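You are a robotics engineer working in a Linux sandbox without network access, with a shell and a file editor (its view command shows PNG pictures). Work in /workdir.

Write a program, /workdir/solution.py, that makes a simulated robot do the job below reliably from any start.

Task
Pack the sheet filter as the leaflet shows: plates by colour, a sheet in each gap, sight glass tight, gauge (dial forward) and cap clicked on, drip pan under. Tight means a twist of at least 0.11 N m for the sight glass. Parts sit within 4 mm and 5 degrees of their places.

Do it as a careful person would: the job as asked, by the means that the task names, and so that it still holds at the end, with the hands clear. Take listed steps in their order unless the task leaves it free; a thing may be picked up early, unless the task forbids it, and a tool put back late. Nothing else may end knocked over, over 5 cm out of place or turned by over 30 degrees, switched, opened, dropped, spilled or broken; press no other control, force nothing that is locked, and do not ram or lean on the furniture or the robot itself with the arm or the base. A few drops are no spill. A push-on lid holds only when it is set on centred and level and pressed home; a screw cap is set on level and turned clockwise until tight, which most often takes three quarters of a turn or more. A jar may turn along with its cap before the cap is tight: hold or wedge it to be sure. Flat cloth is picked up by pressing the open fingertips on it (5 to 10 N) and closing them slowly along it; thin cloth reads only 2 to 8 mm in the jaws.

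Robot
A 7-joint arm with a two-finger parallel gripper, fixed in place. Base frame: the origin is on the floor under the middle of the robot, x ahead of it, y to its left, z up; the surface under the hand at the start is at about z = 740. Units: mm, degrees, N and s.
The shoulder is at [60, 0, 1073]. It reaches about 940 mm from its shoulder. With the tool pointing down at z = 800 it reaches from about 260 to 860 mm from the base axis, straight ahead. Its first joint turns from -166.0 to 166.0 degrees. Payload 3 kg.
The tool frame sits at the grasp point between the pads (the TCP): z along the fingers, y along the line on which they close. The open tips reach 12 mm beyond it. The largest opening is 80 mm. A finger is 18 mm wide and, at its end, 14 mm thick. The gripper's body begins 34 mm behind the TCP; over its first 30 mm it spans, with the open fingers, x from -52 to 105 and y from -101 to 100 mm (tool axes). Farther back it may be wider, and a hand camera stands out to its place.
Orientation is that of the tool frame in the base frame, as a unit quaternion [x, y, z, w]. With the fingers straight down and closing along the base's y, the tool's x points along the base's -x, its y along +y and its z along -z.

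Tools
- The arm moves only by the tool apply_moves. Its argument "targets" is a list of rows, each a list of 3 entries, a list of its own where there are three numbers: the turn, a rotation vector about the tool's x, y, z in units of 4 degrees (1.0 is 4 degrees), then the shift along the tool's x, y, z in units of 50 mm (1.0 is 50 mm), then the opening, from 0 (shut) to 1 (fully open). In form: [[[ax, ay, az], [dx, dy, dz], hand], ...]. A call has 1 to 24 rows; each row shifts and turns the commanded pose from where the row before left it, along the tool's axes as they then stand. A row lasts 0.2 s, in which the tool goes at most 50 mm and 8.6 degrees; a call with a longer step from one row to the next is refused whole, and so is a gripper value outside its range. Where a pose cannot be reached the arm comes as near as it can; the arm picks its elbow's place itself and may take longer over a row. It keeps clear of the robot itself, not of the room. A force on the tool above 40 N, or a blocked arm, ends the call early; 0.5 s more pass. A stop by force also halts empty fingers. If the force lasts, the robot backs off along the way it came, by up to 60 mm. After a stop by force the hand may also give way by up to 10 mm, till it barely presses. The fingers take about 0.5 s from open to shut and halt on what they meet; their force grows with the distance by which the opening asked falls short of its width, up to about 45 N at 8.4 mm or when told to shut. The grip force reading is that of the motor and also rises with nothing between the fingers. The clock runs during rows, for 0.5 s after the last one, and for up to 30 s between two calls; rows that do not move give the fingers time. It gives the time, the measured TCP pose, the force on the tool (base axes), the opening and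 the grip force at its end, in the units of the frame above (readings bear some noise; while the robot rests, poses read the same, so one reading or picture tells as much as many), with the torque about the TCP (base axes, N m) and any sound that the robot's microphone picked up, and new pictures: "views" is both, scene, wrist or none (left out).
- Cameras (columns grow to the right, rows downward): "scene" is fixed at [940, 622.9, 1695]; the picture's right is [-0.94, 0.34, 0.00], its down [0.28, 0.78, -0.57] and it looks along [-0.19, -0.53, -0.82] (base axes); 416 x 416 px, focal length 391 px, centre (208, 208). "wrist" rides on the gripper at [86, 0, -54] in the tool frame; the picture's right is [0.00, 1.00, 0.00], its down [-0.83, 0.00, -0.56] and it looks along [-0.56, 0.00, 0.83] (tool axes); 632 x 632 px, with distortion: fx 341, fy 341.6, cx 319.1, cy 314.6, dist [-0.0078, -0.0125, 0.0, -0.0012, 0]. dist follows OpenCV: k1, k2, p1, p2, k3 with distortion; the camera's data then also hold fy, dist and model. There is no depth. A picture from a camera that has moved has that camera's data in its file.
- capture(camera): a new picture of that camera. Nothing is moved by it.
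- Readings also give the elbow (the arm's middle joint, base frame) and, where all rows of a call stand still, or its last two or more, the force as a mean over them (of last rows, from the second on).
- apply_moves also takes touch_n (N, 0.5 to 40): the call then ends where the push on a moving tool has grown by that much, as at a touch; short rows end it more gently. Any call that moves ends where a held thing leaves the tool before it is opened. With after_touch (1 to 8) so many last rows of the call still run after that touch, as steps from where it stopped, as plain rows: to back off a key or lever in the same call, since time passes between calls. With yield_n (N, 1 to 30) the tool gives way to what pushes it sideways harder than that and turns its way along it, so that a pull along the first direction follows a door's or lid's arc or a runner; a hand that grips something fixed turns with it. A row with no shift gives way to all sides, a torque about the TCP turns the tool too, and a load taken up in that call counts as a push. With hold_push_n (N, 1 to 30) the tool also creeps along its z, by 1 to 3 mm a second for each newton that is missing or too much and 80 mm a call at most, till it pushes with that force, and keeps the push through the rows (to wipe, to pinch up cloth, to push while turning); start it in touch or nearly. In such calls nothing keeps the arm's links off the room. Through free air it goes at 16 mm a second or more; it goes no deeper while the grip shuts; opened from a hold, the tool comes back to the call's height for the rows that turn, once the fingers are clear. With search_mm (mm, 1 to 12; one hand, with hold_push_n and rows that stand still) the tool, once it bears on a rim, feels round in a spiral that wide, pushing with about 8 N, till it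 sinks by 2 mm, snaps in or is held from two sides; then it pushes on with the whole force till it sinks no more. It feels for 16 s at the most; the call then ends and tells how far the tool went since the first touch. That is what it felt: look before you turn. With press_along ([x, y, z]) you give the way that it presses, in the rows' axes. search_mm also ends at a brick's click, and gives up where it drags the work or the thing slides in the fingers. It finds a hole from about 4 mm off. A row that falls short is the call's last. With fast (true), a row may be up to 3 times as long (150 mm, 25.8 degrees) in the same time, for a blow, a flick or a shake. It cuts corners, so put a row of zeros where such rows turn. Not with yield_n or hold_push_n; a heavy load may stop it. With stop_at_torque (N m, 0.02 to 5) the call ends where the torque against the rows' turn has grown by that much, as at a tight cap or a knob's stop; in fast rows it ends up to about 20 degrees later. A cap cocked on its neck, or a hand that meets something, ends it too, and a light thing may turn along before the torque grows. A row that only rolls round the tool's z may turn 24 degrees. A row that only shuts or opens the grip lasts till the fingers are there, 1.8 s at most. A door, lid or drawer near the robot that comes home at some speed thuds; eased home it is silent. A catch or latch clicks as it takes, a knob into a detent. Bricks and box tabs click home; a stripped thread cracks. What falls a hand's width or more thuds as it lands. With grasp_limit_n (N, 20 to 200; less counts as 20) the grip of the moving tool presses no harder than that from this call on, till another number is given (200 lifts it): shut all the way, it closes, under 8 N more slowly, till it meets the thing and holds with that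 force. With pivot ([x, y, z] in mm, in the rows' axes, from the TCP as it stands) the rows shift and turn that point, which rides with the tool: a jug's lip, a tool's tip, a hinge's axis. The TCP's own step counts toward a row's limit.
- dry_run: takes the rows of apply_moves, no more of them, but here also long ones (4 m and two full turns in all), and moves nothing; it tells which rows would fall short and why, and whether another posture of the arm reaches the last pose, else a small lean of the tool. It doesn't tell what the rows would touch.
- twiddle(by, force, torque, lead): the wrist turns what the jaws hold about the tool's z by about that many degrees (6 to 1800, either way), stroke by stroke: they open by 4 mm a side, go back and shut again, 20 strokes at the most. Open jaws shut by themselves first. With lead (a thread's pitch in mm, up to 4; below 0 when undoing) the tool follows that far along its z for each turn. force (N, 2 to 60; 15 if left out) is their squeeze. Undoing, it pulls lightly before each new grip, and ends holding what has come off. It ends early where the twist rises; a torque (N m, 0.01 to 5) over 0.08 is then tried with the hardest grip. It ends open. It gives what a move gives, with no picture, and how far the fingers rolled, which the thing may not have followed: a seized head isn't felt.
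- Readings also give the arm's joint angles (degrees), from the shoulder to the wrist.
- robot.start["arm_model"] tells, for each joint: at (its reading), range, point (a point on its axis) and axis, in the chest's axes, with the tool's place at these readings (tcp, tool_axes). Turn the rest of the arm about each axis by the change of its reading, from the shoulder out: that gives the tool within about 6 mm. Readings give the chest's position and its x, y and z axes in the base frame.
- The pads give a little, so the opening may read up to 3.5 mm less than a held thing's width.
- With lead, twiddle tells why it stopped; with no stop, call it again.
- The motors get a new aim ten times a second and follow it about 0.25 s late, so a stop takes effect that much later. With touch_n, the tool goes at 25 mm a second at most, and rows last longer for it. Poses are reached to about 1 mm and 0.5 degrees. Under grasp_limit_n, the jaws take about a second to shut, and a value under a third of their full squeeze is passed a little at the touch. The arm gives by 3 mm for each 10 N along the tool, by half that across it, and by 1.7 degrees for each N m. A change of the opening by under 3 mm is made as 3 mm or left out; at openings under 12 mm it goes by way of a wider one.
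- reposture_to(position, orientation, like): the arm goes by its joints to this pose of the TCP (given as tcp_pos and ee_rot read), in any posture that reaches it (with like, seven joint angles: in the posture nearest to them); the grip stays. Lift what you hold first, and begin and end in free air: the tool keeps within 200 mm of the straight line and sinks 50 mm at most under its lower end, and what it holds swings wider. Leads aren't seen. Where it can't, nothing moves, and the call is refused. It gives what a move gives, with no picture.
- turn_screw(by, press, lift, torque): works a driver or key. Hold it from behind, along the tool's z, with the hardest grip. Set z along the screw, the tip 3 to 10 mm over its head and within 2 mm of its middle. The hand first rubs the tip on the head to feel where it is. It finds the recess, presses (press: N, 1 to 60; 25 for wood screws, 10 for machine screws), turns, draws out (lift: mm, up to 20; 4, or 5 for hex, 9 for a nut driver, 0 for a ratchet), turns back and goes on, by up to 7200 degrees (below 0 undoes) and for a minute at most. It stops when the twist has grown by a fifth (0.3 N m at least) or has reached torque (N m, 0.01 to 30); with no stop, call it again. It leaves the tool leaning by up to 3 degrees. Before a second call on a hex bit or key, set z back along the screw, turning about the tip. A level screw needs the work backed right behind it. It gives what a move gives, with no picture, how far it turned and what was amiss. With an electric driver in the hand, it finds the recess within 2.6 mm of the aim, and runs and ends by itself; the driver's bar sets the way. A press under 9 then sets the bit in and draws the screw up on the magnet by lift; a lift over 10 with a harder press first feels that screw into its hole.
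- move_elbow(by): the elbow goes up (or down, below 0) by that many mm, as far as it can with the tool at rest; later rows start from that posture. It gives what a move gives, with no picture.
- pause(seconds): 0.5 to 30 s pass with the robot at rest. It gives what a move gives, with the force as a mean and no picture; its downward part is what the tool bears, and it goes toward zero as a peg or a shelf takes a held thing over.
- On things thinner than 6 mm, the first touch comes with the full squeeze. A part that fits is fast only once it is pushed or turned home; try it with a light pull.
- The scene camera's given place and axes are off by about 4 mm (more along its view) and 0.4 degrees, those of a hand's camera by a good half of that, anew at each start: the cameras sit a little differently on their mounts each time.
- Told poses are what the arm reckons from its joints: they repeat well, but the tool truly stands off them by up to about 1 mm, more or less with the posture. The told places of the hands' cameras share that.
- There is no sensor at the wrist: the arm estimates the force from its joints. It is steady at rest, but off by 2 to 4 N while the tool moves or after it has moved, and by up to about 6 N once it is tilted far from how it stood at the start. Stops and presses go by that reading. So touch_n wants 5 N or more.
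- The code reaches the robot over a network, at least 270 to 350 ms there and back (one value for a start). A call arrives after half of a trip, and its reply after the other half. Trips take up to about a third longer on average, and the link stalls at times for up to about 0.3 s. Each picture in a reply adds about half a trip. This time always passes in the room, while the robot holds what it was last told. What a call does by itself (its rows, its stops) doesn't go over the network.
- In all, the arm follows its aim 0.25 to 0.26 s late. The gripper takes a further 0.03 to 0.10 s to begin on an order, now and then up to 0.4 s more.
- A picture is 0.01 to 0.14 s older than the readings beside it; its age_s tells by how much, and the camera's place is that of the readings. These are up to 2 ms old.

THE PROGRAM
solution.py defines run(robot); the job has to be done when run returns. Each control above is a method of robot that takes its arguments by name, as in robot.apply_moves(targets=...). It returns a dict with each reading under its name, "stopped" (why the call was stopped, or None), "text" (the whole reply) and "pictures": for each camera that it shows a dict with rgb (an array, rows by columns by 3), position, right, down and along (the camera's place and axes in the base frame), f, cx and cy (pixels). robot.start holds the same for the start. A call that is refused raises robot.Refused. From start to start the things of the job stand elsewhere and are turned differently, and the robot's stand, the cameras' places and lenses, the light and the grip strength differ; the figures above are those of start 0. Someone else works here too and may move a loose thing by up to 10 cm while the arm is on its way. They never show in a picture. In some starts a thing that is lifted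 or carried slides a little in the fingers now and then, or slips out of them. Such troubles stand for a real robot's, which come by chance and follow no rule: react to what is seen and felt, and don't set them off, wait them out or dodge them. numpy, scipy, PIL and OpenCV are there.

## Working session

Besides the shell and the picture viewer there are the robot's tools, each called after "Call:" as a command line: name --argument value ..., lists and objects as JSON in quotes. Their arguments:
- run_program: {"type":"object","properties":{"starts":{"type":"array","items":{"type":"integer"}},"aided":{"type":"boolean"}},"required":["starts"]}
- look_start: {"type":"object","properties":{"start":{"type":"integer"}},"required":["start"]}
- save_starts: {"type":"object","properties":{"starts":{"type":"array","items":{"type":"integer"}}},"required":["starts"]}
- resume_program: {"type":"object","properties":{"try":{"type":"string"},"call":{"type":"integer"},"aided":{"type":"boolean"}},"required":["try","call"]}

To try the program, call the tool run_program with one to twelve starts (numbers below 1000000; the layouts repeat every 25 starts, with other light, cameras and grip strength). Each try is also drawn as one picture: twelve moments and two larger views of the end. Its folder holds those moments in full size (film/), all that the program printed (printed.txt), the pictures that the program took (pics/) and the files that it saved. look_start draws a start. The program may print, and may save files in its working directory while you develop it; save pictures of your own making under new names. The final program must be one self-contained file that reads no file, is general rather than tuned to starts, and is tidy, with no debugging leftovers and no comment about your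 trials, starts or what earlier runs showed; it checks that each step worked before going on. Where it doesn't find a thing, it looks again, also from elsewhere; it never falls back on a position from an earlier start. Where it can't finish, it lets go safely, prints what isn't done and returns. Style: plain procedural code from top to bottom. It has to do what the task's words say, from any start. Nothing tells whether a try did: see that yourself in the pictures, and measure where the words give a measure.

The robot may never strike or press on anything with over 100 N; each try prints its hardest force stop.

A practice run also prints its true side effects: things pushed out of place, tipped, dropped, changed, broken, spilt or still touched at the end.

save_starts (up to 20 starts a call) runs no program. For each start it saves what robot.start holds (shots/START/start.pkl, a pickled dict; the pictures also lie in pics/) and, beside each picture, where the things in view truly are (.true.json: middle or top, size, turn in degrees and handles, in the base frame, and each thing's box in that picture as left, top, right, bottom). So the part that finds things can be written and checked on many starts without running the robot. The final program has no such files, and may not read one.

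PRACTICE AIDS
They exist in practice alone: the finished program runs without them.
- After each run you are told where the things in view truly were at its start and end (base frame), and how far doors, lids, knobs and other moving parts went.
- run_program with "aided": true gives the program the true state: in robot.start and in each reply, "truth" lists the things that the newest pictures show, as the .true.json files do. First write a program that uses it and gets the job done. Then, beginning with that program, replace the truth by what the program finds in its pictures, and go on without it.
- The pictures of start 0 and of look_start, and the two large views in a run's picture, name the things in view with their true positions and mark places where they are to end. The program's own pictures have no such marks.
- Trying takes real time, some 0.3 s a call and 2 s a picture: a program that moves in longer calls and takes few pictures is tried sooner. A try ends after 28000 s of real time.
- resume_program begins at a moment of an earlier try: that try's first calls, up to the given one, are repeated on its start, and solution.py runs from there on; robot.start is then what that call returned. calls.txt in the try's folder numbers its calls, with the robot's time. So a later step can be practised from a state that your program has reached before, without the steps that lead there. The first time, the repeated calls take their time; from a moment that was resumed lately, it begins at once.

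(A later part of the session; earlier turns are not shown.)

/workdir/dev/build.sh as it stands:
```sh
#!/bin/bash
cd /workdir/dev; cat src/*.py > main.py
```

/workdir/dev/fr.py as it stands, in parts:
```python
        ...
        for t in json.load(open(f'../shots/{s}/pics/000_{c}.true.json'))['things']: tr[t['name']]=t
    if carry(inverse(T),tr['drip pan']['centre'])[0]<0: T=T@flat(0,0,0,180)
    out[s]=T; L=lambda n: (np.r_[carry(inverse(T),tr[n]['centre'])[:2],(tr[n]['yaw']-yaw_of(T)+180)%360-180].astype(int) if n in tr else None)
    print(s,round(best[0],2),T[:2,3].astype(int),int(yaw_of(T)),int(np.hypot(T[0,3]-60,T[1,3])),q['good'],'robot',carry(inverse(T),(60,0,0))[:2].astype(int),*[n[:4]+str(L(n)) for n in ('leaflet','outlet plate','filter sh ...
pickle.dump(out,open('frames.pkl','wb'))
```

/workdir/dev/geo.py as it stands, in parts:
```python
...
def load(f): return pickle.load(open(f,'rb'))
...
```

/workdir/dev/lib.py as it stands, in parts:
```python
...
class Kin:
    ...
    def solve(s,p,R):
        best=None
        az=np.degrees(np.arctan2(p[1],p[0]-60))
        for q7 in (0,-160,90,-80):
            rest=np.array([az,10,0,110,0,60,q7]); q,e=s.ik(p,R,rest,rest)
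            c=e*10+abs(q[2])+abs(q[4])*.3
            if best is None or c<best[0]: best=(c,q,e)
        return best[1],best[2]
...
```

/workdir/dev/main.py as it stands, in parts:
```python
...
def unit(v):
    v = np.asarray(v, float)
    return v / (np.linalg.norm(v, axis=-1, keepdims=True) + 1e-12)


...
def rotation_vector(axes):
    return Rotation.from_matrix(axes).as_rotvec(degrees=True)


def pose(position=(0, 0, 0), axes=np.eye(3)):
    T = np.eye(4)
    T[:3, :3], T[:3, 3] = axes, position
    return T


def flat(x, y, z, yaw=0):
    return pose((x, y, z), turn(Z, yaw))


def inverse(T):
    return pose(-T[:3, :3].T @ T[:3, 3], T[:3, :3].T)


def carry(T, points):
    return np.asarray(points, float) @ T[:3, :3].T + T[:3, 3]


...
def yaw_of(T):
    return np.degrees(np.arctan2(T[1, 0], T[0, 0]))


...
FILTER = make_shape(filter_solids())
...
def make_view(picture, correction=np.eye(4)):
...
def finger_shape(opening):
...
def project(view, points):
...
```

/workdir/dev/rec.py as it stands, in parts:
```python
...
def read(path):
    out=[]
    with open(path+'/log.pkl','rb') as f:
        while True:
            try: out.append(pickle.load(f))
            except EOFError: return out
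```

View /workdir/view/a.png

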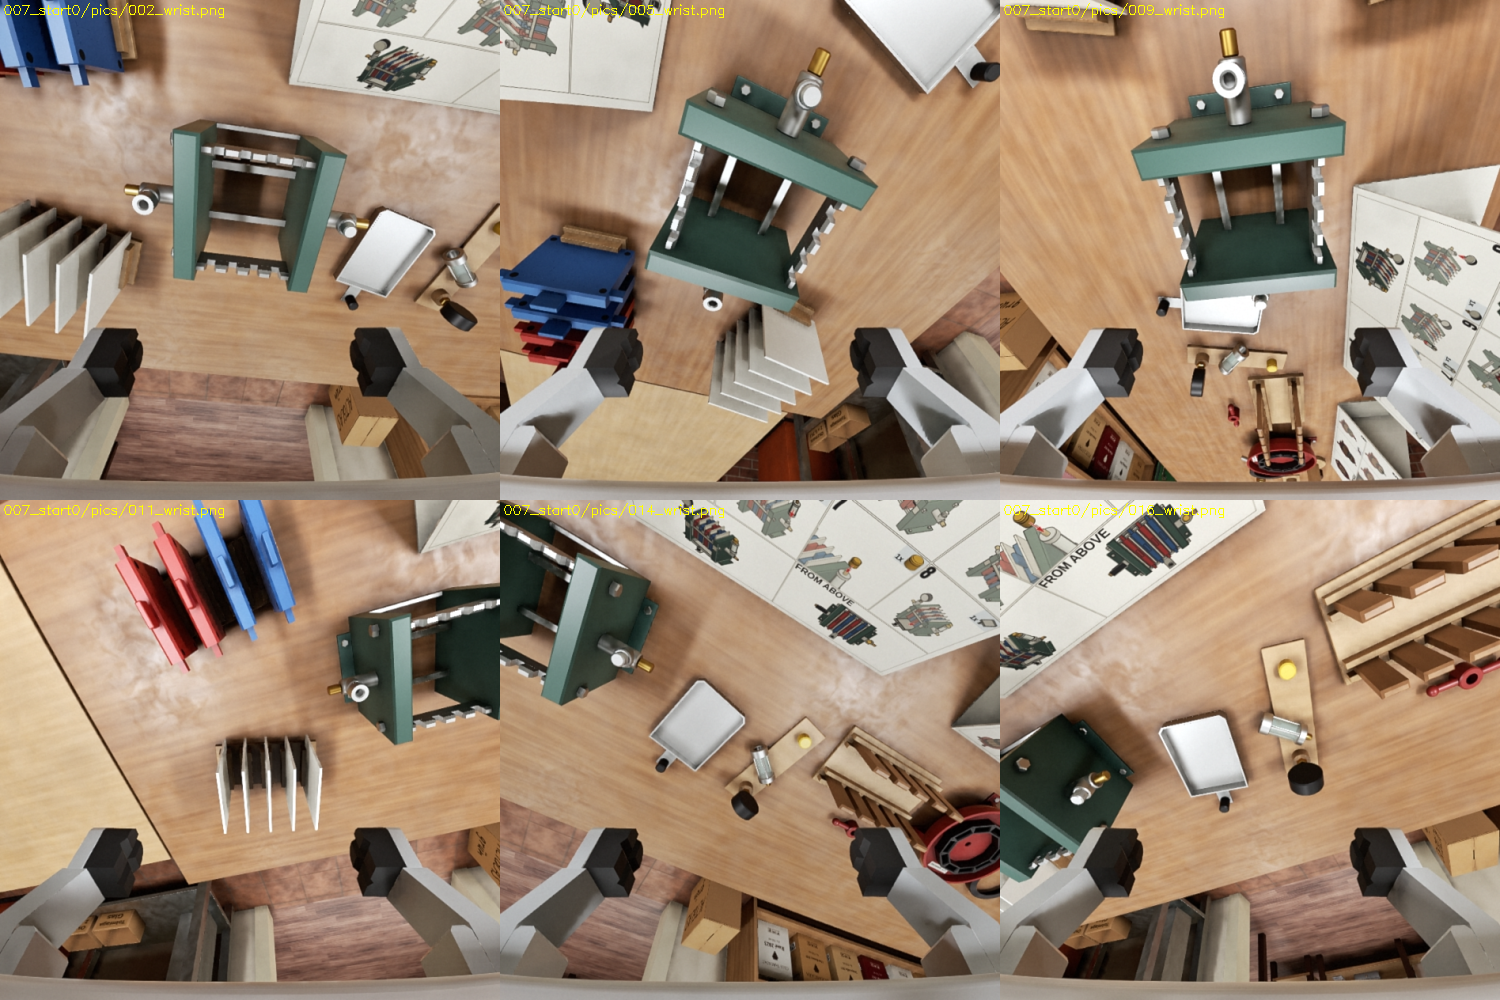

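View /workdir/view/b.png

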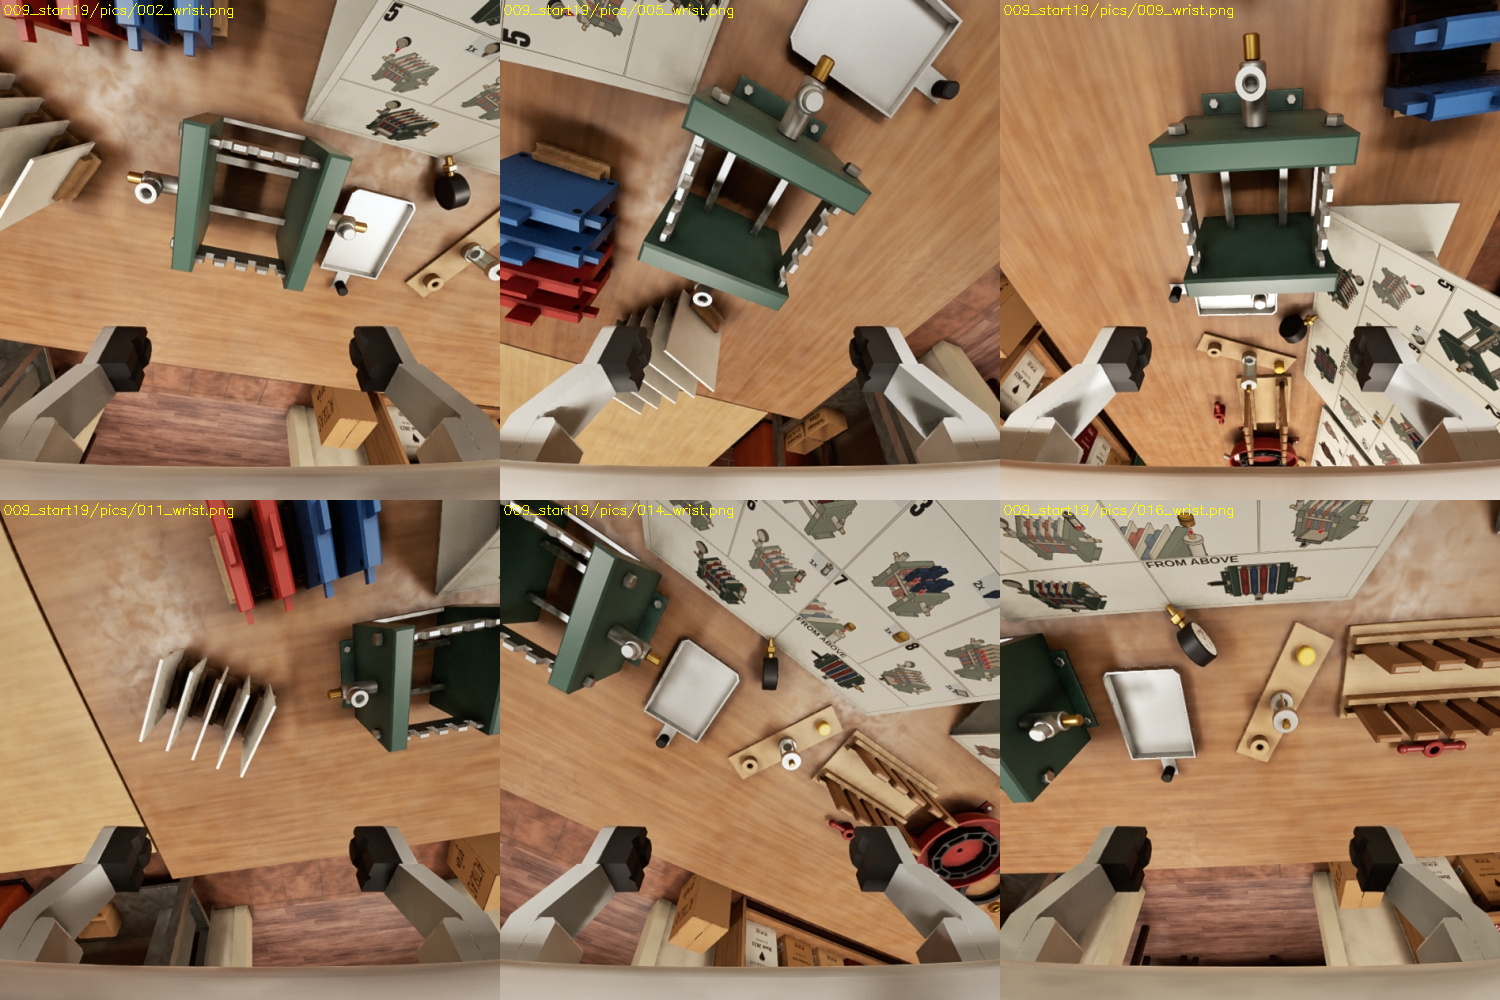

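```bash
cd /workdir; cat > dev/data.py <<'E'
import glob,pickle,json,sys
sys.path.insert(0,'/workdir/dev')
from rec import read
def folder(s): return [f for f in sorted(glob.glob(f'/workdir/runs/00[789]_start{s}'))][-1]
def pics(s): return [r['pictures']['wrist'] for n,k,r in read(folder(s)) if n=='capture']
def start(s): return read(folder(s))[0][2]
def truth(s):
    tr={}
    for c in ('scene','wrist'):
        L={}
        for t in json.load(open(f'/workdir/shots/{s}/pics/000_{c}.true.json'))['things']: L.setdefault(t['name'],[]).append(t)
        for k,v in L.items():
            if len(v)>len(tr.get(k,[])): tr[k]=v
    return tr
E
cat > /tmp/t.py <<'E'
import sys; sys.path.insert(0,'/workdir/dev')
from data import *; from main import *
ims=[]
for s in range(25):
    p=pics(s)[-1]; im=p['rgb'][40:440,116:516,::-1].copy(); cv2.putText(im,str(s),(3,20),0,.7,(0,255,255),2); ims.append(im)
    tr=truth(s); print(s,*[(n[-5:],tr[n][0]['tilt'],tr[n][0]['foot_top_z'],tr[n][0]['centre'][2]) for n in('pressure gauge','sight glass','vent cap','drip pan') if n in tr and (tr[n][0]['tilt']>0)])
cv2.imwrite('view/a.png',np.vstack([np.hstack(ims[i:i+4]) for i in range(0,12,4)]))
ims+=[ims[0]*0]*3
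cv2.imwrite('view/b.png',np.vstack([np.hstack(ims[i:i+4]) for i in range(12,28,4)]))
E
python3 /tmp/t.py
```

```text
0 ('glass', 86, [740.0, 785.0], 763.0)
1 ('gauge', 90, [740.0, 762.0], 751.0)
2 ('glass', 90, [748.0, 780.0], 764.0)
3 ('glass', 90, [748.0, 780.0], 764.0)
4
5
6
7 ('glass', 93, [745.0, 781.0], 763.0)
8 ('glass', 90, [748.0, 780.0], 764.0)
9 ('gauge', 91, [740.0, 764.0], 752.0) ('glass', 69, [747.0, 804.0], 776.0)
10
11 ('gauge', 92, [739.0, 774.0], 756.0)
12
13 ('glass', 90, [748.0, 780.0], 764.0)
14 ('gauge', 90, [748.0, 770.0], 759.0)
15
16
17 ('glass', 86, [745.0, 781.0], 763.0)
18 ('gauge', 90, [748.0, 770.0], 759.0)
19 ('gauge', 85, [735.0, 792.0], 764.0)
20
21 ('glass', 90, [748.0, 780.0], 764.0)
22 ('glass', 90, [748.0, 780.0], 764.0)
23 ('gauge', 86, [737.0, 775.0], 756.0)
24 ('glass', 90, [748.0, 780.0], 764.0)
```

View /workdir/view/a.png

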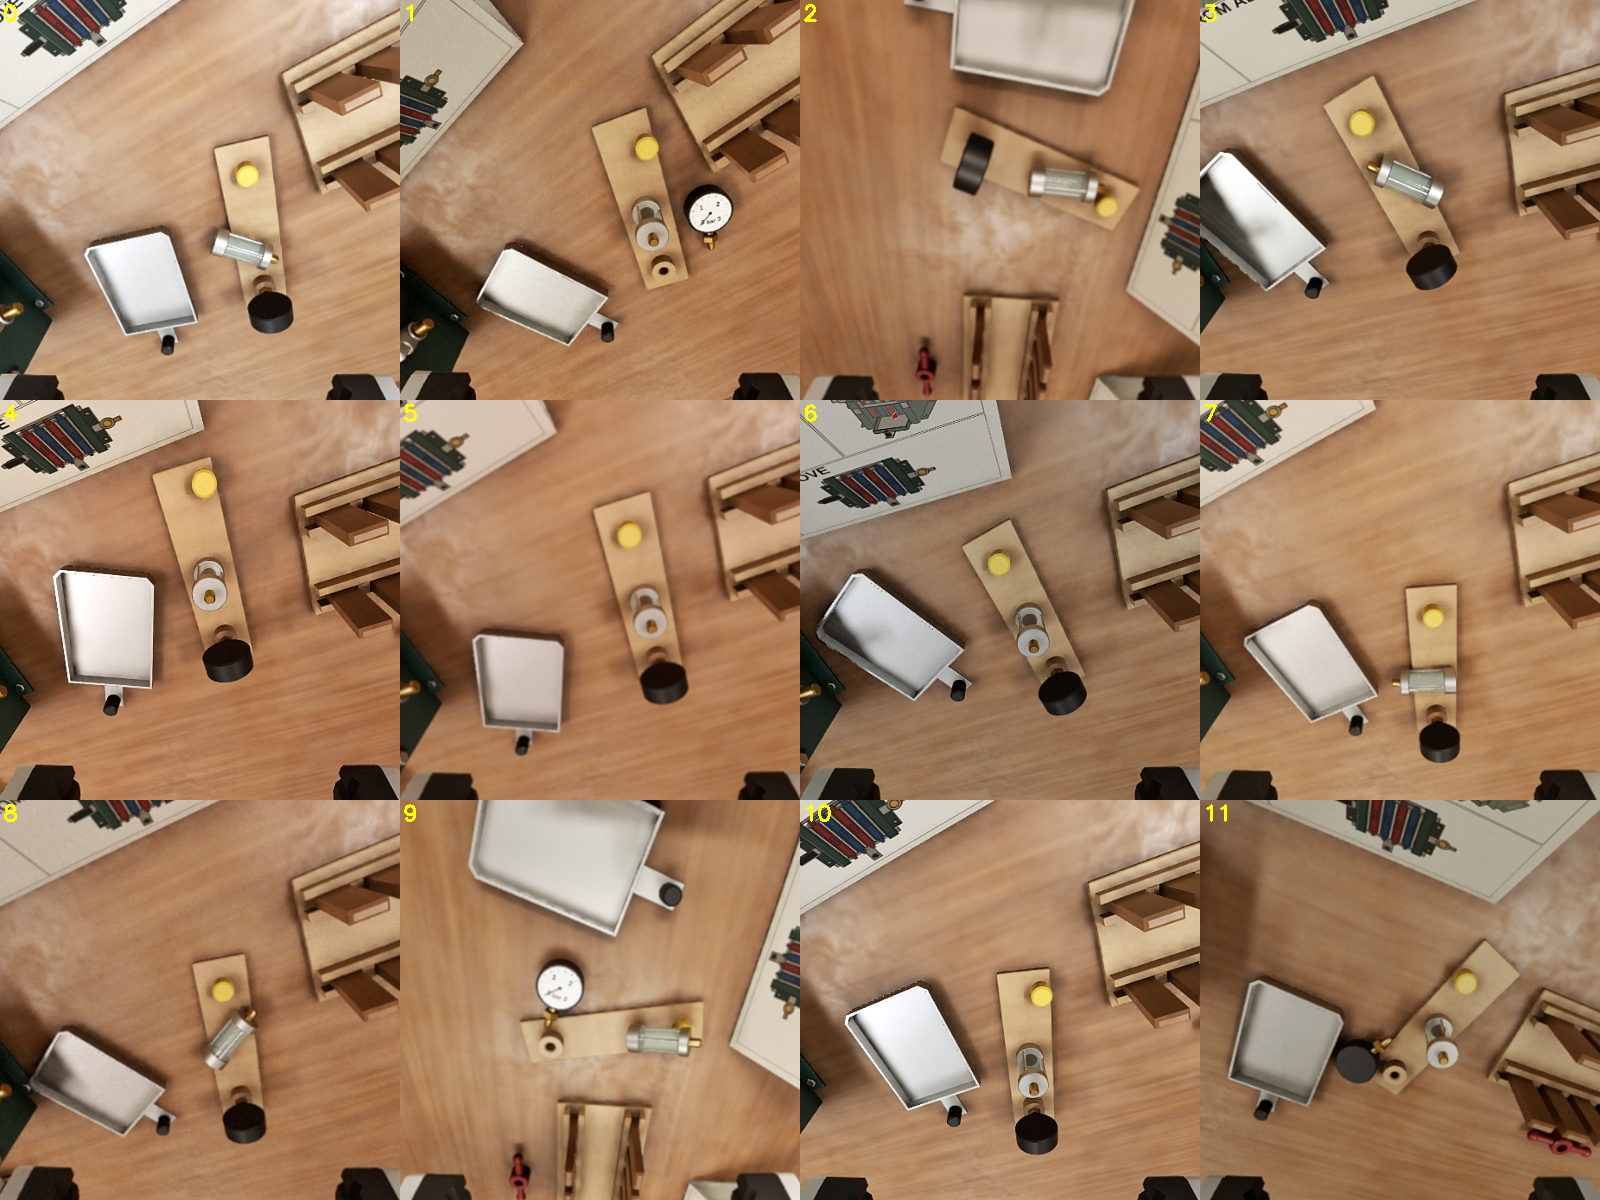

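View /workdir/view/b.png

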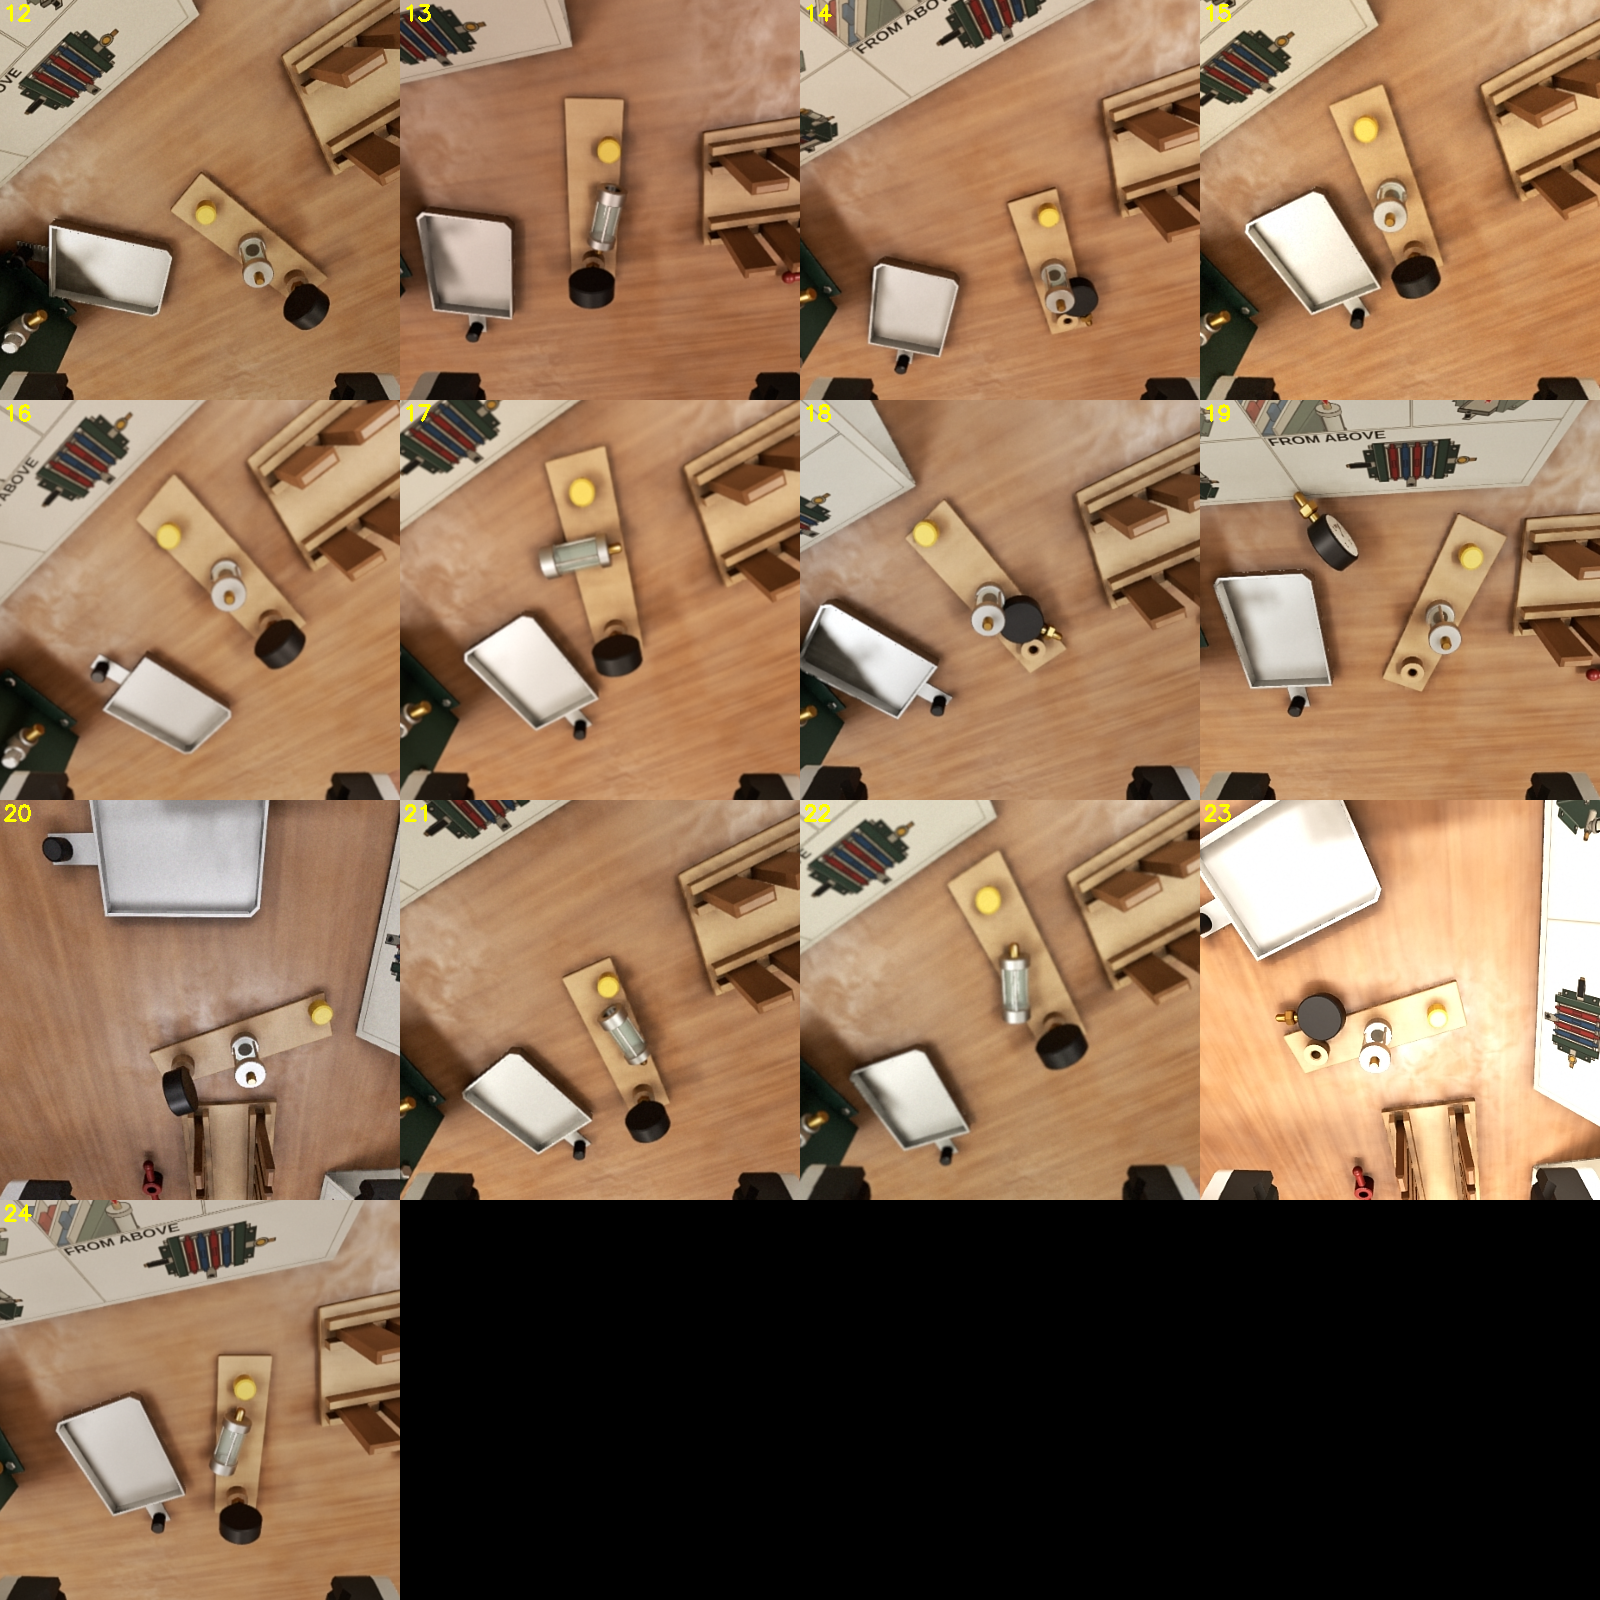

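```bash
cd /workdir; cat > dev/src/f_fitting.py <<'E'


# ---------------------------------------------------------------- fitting models to pictures

def sample(image, pixels):
    spots = pixels.reshape(len(pixels), -1, 2).astype(np.float32)
    values = [cv2.remap(image, spots[k:k + 30000], None, cv2.INTER_LINEAR, borderMode=cv2.BORDER_REPLICATE)
              for k in range(0, len(spots), 30000)]
    return np.concatenate(values).reshape(pixels.shape[:-1] + image.shape[2:])


def hidden(shape, T, points, eye):
    """Which points the thing hides from the eye."""
    points, eye = carry(inverse(T), points), carry(inverse(T), eye)
    covered = np.zeros(len(points), bool)
    sight = unit(points - eye)
    near = np.flatnonzero(np.linalg.norm(np.cross(shape["middle"] - eye, sight), axis=1) < shape["radius"])
    for faces in shape["faces"] if len(near) else ():
        here = points[near] @ faces[:, :3].T + faces[:, 3] + 0.3
        there = faces[:, :3] @ eye + faces[:, 3] + 0.3
        share = here / (here - there + 1e-12)
        enters = np.where(here > there, share, 0).max(1)
        leaves = np.where(here < there, share, 1).min(1)
        covered[near] |= np.maximum(enters, 0) < np.minimum(leaves, 1)
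    return covered


def in_sight(view, points, things):
    pixels = project(view, points)
    seen = ((pixels > 5) & (pixels < view["size"] - 6)).all(1) & (carry(inverse(view["eye"]), points)[:, 2] > 15)
    for shape, T in [*view["blind"], *things]:
        seen[seen] = ~hidden(shape, T, points[seen], view["eye"][:3, 3])
    return seen


def outline(view, shape, T, others):
    """Points and directions of the thing's edges that the picture should show."""
    sight = unit(carry(inverse(T), view["eye"][:3, 3]) - shape["at"])
    f1, f2 = (sight * shape["n1"]).sum(1), (sight * shape["n2"]).sum(1)
    sharp = (shape["n1"] * shape["n2"]).sum(1) < 0.9
    picked = np.flatnonzero((f1 * f2 < 0) | (sharp & (np.minimum(f1, f2) > 0.12)))
    picked = picked[in_sight(view, carry(T, shape["at"][picked]), [(shape, T), *others])]
    return carry(T, shape["at"][picked]), shape["along"][picked] @ T[:3, :3].T


def find_edges(view, points, along, reach):
    """For each point: the way to the nearest edge in pixels, its weight, and pixels gained per mm of shift."""
    pixels = project(view, points)
    tangent = unit(project(view, points + along) - pixels)
    normal = tangent[:, ::-1] * (1, -1)
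    steps = np.arange(-reach - 1.5, reach + 1.51, 0.5)
    line = pixels[:, None] + steps[:, None] * normal[:, None]
    profile = sum(sample(view["image"], line + s * tangent[:, None]) for s in (-1.5, 0, 1.5)) / 3
    slope = np.linalg.norm(profile[:, 2:] - profile[:, :-2], axis=2)
    left, middle, right, steps = slope[:, :-2], slope[:, 1:-1], slope[:, 2:], steps[2:-2]
    merit = np.where((middle >= left) & (middle > right), np.sqrt(middle) * np.exp(-(steps / reach) ** 2), 0)
    best = np.arange(len(pixels)), merit.argmax(1)
    a, b, c = left[best], middle[best], right[best]
    offset = steps[best[1]] + 0.25 * np.clip((a - c) / np.minimum(a - 2 * b + c, -1e-6), -2, 2)
    weight = np.where(merit[best] > 0, np.clip((b - 2.5) / 10, 0, 1), 0)
    gain = np.stack([((project(view, points + 0.1 * e) - pixels) * normal).sum(1) * 10 for e in np.eye(3)], 1)
    return offset, weight, gain


def refine(views, shape, T, others, play, reaches=(6, 4, 3, 2, 2), axes=np.eye(3), camera_play=(0,) * 6):
    """Fits a pose to the pictures. Gives it, and the share of its edges that were found in place.

    play tells how far the thing may shift along and turn about the given axes, camera_play the same
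    for the camera on its mount."""
    scale = np.r_[play, camera_play] * np.tile(np.repeat([1, np.pi / 180], 3), 2)
    total, share = np.zeros(12), 0.0
    for reach in reaches:
        middle, rows = carry(T, shape["middle"]), []
        for view in views:
            points, along = outline(view, shape, T, others)
            if len(points):
                offset, weight, gain = find_edges(view, points, along, reach)
                eye = view["eye"]
                rows.append(np.c_[gain @ axes, np.cross(points - middle, gain) @ axes, -gain @ eye[:3, :3],
                                  -np.cross(points - eye[:3, 3], gain) @ eye[:3, :3], offset, weight])
        if sum(map(len, rows)) < 12:
            return T, 0.0
        rows = np.vstack(rows)
        rates, offset, weight, step = rows[:, :12] * scale, rows[:, 12], rows[:, 13], np.zeros(12)
        for _ in range(5):
            trust = weight / (1 + ((offset - rates @ step) / (0.3 * reach)) ** 2)
            step = np.linalg.solve(rates.T * trust @ rates + 4 * np.eye(12), rates.T * trust @ offset - 4 * total)
        share = (weight * (np.abs(offset - rates @ step) < 1.2)).mean()
        total, step = total + step, step * scale
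        swing = Rotation.from_rotvec(axes @ step[3:6]).as_matrix()
        T = pose(middle + axes @ step[:3], swing) @ pose(-middle) @ T
        for view in views:
            view["eye"] = view["eye"] @ pose(step[6:9], Rotation.from_rotvec(step[9:]).as_matrix())
    return T, share
E
dev/build.sh
cat > dev/dbg.py <<'E'
import sys; sys.path.insert(0,'/workdir/dev')
from main import *
from data import *
def views_of(s,corr=np.eye(4)):
    st=start(s); tool=pose(st['tcp_pos'],Rotation.from_quat(st['ee_rot']).as_matrix()); mount=inverse(tool)@make_view(st['pictures']['wrist'])['told']
    out=[]
    for p in pics(s):
        v=make_view(p,corr); v['tool']=v['told']@inverse(mount); v['blind']=[(finger_shape(80),v['tool'])]; v['rgb']=p['rgb']; out.append(v)
    return out
def draw(v,items,s=1,crop=None,colour=(0,255,0)):
    im=v['rgb'] if 'rgb' in v else np.clip(v['image'],0,255).astype(np.uint8)
    im=cv2.resize(np.ascontiguousarray(im[:,:,::-1]),None,fx=s,fy=s,interpolation=cv2.INTER_CUBIC); al=[]
    for it in items:
        P,_=outline(v,*it,[i for i in items if i is not it]); uv=project(v,P); al.append(uv)
        for u in (uv+.5)*s-.5: cv2.circle(im,tuple((u*16).astype(int)),12 if s>1.5 else 6,colour,-1,cv2.LINE_AA,4)
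    if crop is not None:
        c=((project(v,np.array(crop[0],float))+.5)*s).astype(int); h=crop[1]//2
        im=cv2.getRectSubPix(im,(2*h,2*h),(float(c[0]),float(c[1])))
    return im
def grid(ims,cols,out):
    ims=list(ims)
    while len(ims)%cols: ims.append(ims[0]*0)
    cv2.imwrite(out,np.vstack([np.hstack(ims[i:i+cols]) for i in range(0,len(ims),cols)]))
def label(im,t): cv2.putText(im,str(t),(3,16),0,.55,(0,255,255),2); return im
E
cat > /tmp/t.py <<'E'
import sys,time; sys.path.insert(0,'/workdir/dev')
from dbg import *
F=pickle.load(open('dev/frames.pkl','rb')); out={}; ims=[]
for s in range(25):
    t=time.time(); V=views_of(s); T=flat(*F[s][:3,3],round(yaw_of(F[s])/45)*45)
    best=(0,)
    for dx in (0,-12,12,-24,24):
      for dy in (0,-12,12,-24,24):
        T1,q=refine(V[:1],FILTER,pose((dx,dy,0))@T,[],(30,30,0,0,0,10),(12,9,6,4,3))
        if q>best[0]: best=(q,T1)
        if best[0]>.55: break
      if best[0]>.55: break
    T,q=refine(V[:3],FILTER,best[1],[],(10,10,0,0,0,5),(6,5,4,3,2,2,2),camera_play=(2,2,2,.4,.4,.4))
    c=inverse(V[0]['told'])@V[0]['eye']; out[s]=(T,c)
    print(s,round(best[0],2),round(q,2),T[:3,3].round(1),round(yaw_of(T),2),c[:3,3].round(2),rotation_vector(c[:3,:3]).round(2),round(time.time()-t,1))
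    ims.append(label(draw(V[1],[(FILTER,T)],1,(carry(T,(0,0,90)),320)),s))
pickle.dump(out,open('dev/frames2.pkl','wb')); grid(ims,5,'view/a.png')
E
python3 /tmp/t.py
```

```text
0 0.64 0.73 [688.3  85.1 740. ] 90.16 [ 1.93 -0.31  2.5 ] [-0.04  0.15 -0.16] 0.5
1 0.67 0.71 [638.6 -65.2 740. ] 89.91 [-0.69 -0.69  1.15] [-0.12 -0.12 -0.  ] 0.9
2 0.59 0.65 [661.7  65.6 740. ] -90.11 [-0.95 -1.46  0.6 ] [-0.11 -0.25 -0.03] 1.0
3 0.58 0.72 [537.8 134.9 740. ] 89.97 [ 1.12 -0.02  2.54] [ 0.04 -0.03 -0.09] 0.5
4 0.7 0.73 [588.5 134.7 740. ] 89.84 [-1.04  1.35 -0.54] [ 0.06 -0.14  0.12] 0.5
5 0.61 0.69 [ 546.5 -284.5  740. ] 45.08 [-1.96  0.29  1.29] [-0.04  0.13  0.09] 0.6
6 0.68 0.73 [537.3  84.8 740. ] 89.98 [-1.54  0.44 -0.42] [-0.16  0.11  0.18] 0.5
7 0.64 0.71 [ 581.9 -249.6  740. ] 44.96 [-1.01  0.    0.39] [-0.12 -0.04  0.13] 0.5
8 0.66 0.71 [639.1 135.8 740. ] 90.03 [-1.25  1.46 -0.21] [ 0.02 -0.14 -0.16] 0.8
9 0.63 0.66 [662.4  64.8 740. ] -89.76 [-0.35 -0.18  0.89] [ 0.04  0.22 -0.03] 0.8
10 0.58 0.73 [587.9 134.6 740. ] 90.06 [-1.05 -1.05  2.94] [-0.19  0.04  0.08] 0.5
11 0.66 0.72 [ 617.4 -356.   740. ] 44.95 [ 1.48 -1.66  0.96] [-0.23 -0.24 -0.12] 0.5
12 0.69 0.73 [ 476.  -426.6  740. ] 45.1 [ 0.28 -0.46  0.16] [-0.04 -0.   -0.16] 0.6
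13 0.62 0.49 [536.5 238.2 740. ] 89.88 [ 0.36 -0.04  2.36] [-0.03 -0.26 -0.09] 1.2
14 0.67 0.71 [ 545.7 -285.2  740. ] 44.63 [-1.21 -1.42  1.  ] [-0.27 -0.18  0.14] 0.5
15 0.71 0.72 [638.3  36.  740. ] 89.62 [ 0.09 -2.25 -1.39] [ 0.12 -0.27  0.22] 0.5
16 0.58 0.68 [ 587.4 -115.4  740. ] 89.82 [ 1.49 -0.83 -2.64] [-0.26 -0.23  0.16] 0.5
17 0.65 0.67 [637.9  34.7 740. ] 89.66 [-0.29 -0.85  0.77] [-0.38 -0.1   0.07] 0.5
18 0.71 0.72 [ 475.4 -355.8  740. ] 44.9 [1.2  2.06 0.94] [0.17 0.1  0.19] 0.5
19 0.67 0.72 [687.6 134.8 740. ] 90.16 [ 0.27 -1.13 -2.64] [-0.07  0.01 -0.16] 0.8
20 0.58 0.56 [659.  -32.4 740. ] -89.59 [-1.79 -2.24  6.38] [-0.19  0.02 -0.35] 1.0
21 0.57 0.7 [588.3  34.5 740. ] 89.4 [-0.43 -1.22 -0.38] [-0.05 -0.01  0.15] 0.5
22 0.63 0.66 [ 545.9 -426.7  740. ] 44.89 [ 1.83  1.62 -2.35] [0.2  0.02 0.26] 0.5
23 0.65 0.71 [ 662.4 -134.4  740. ] -89.8 [ 0.16 -0.17 -1.27] [-0.14 -0.05  0.11] 0.8
24 0.66 0.71 [538.1 235.6 740. ] 90.38 [ 0.63 -1.32  1.21] [-0.03  0.34 -0.21] 0.5
```

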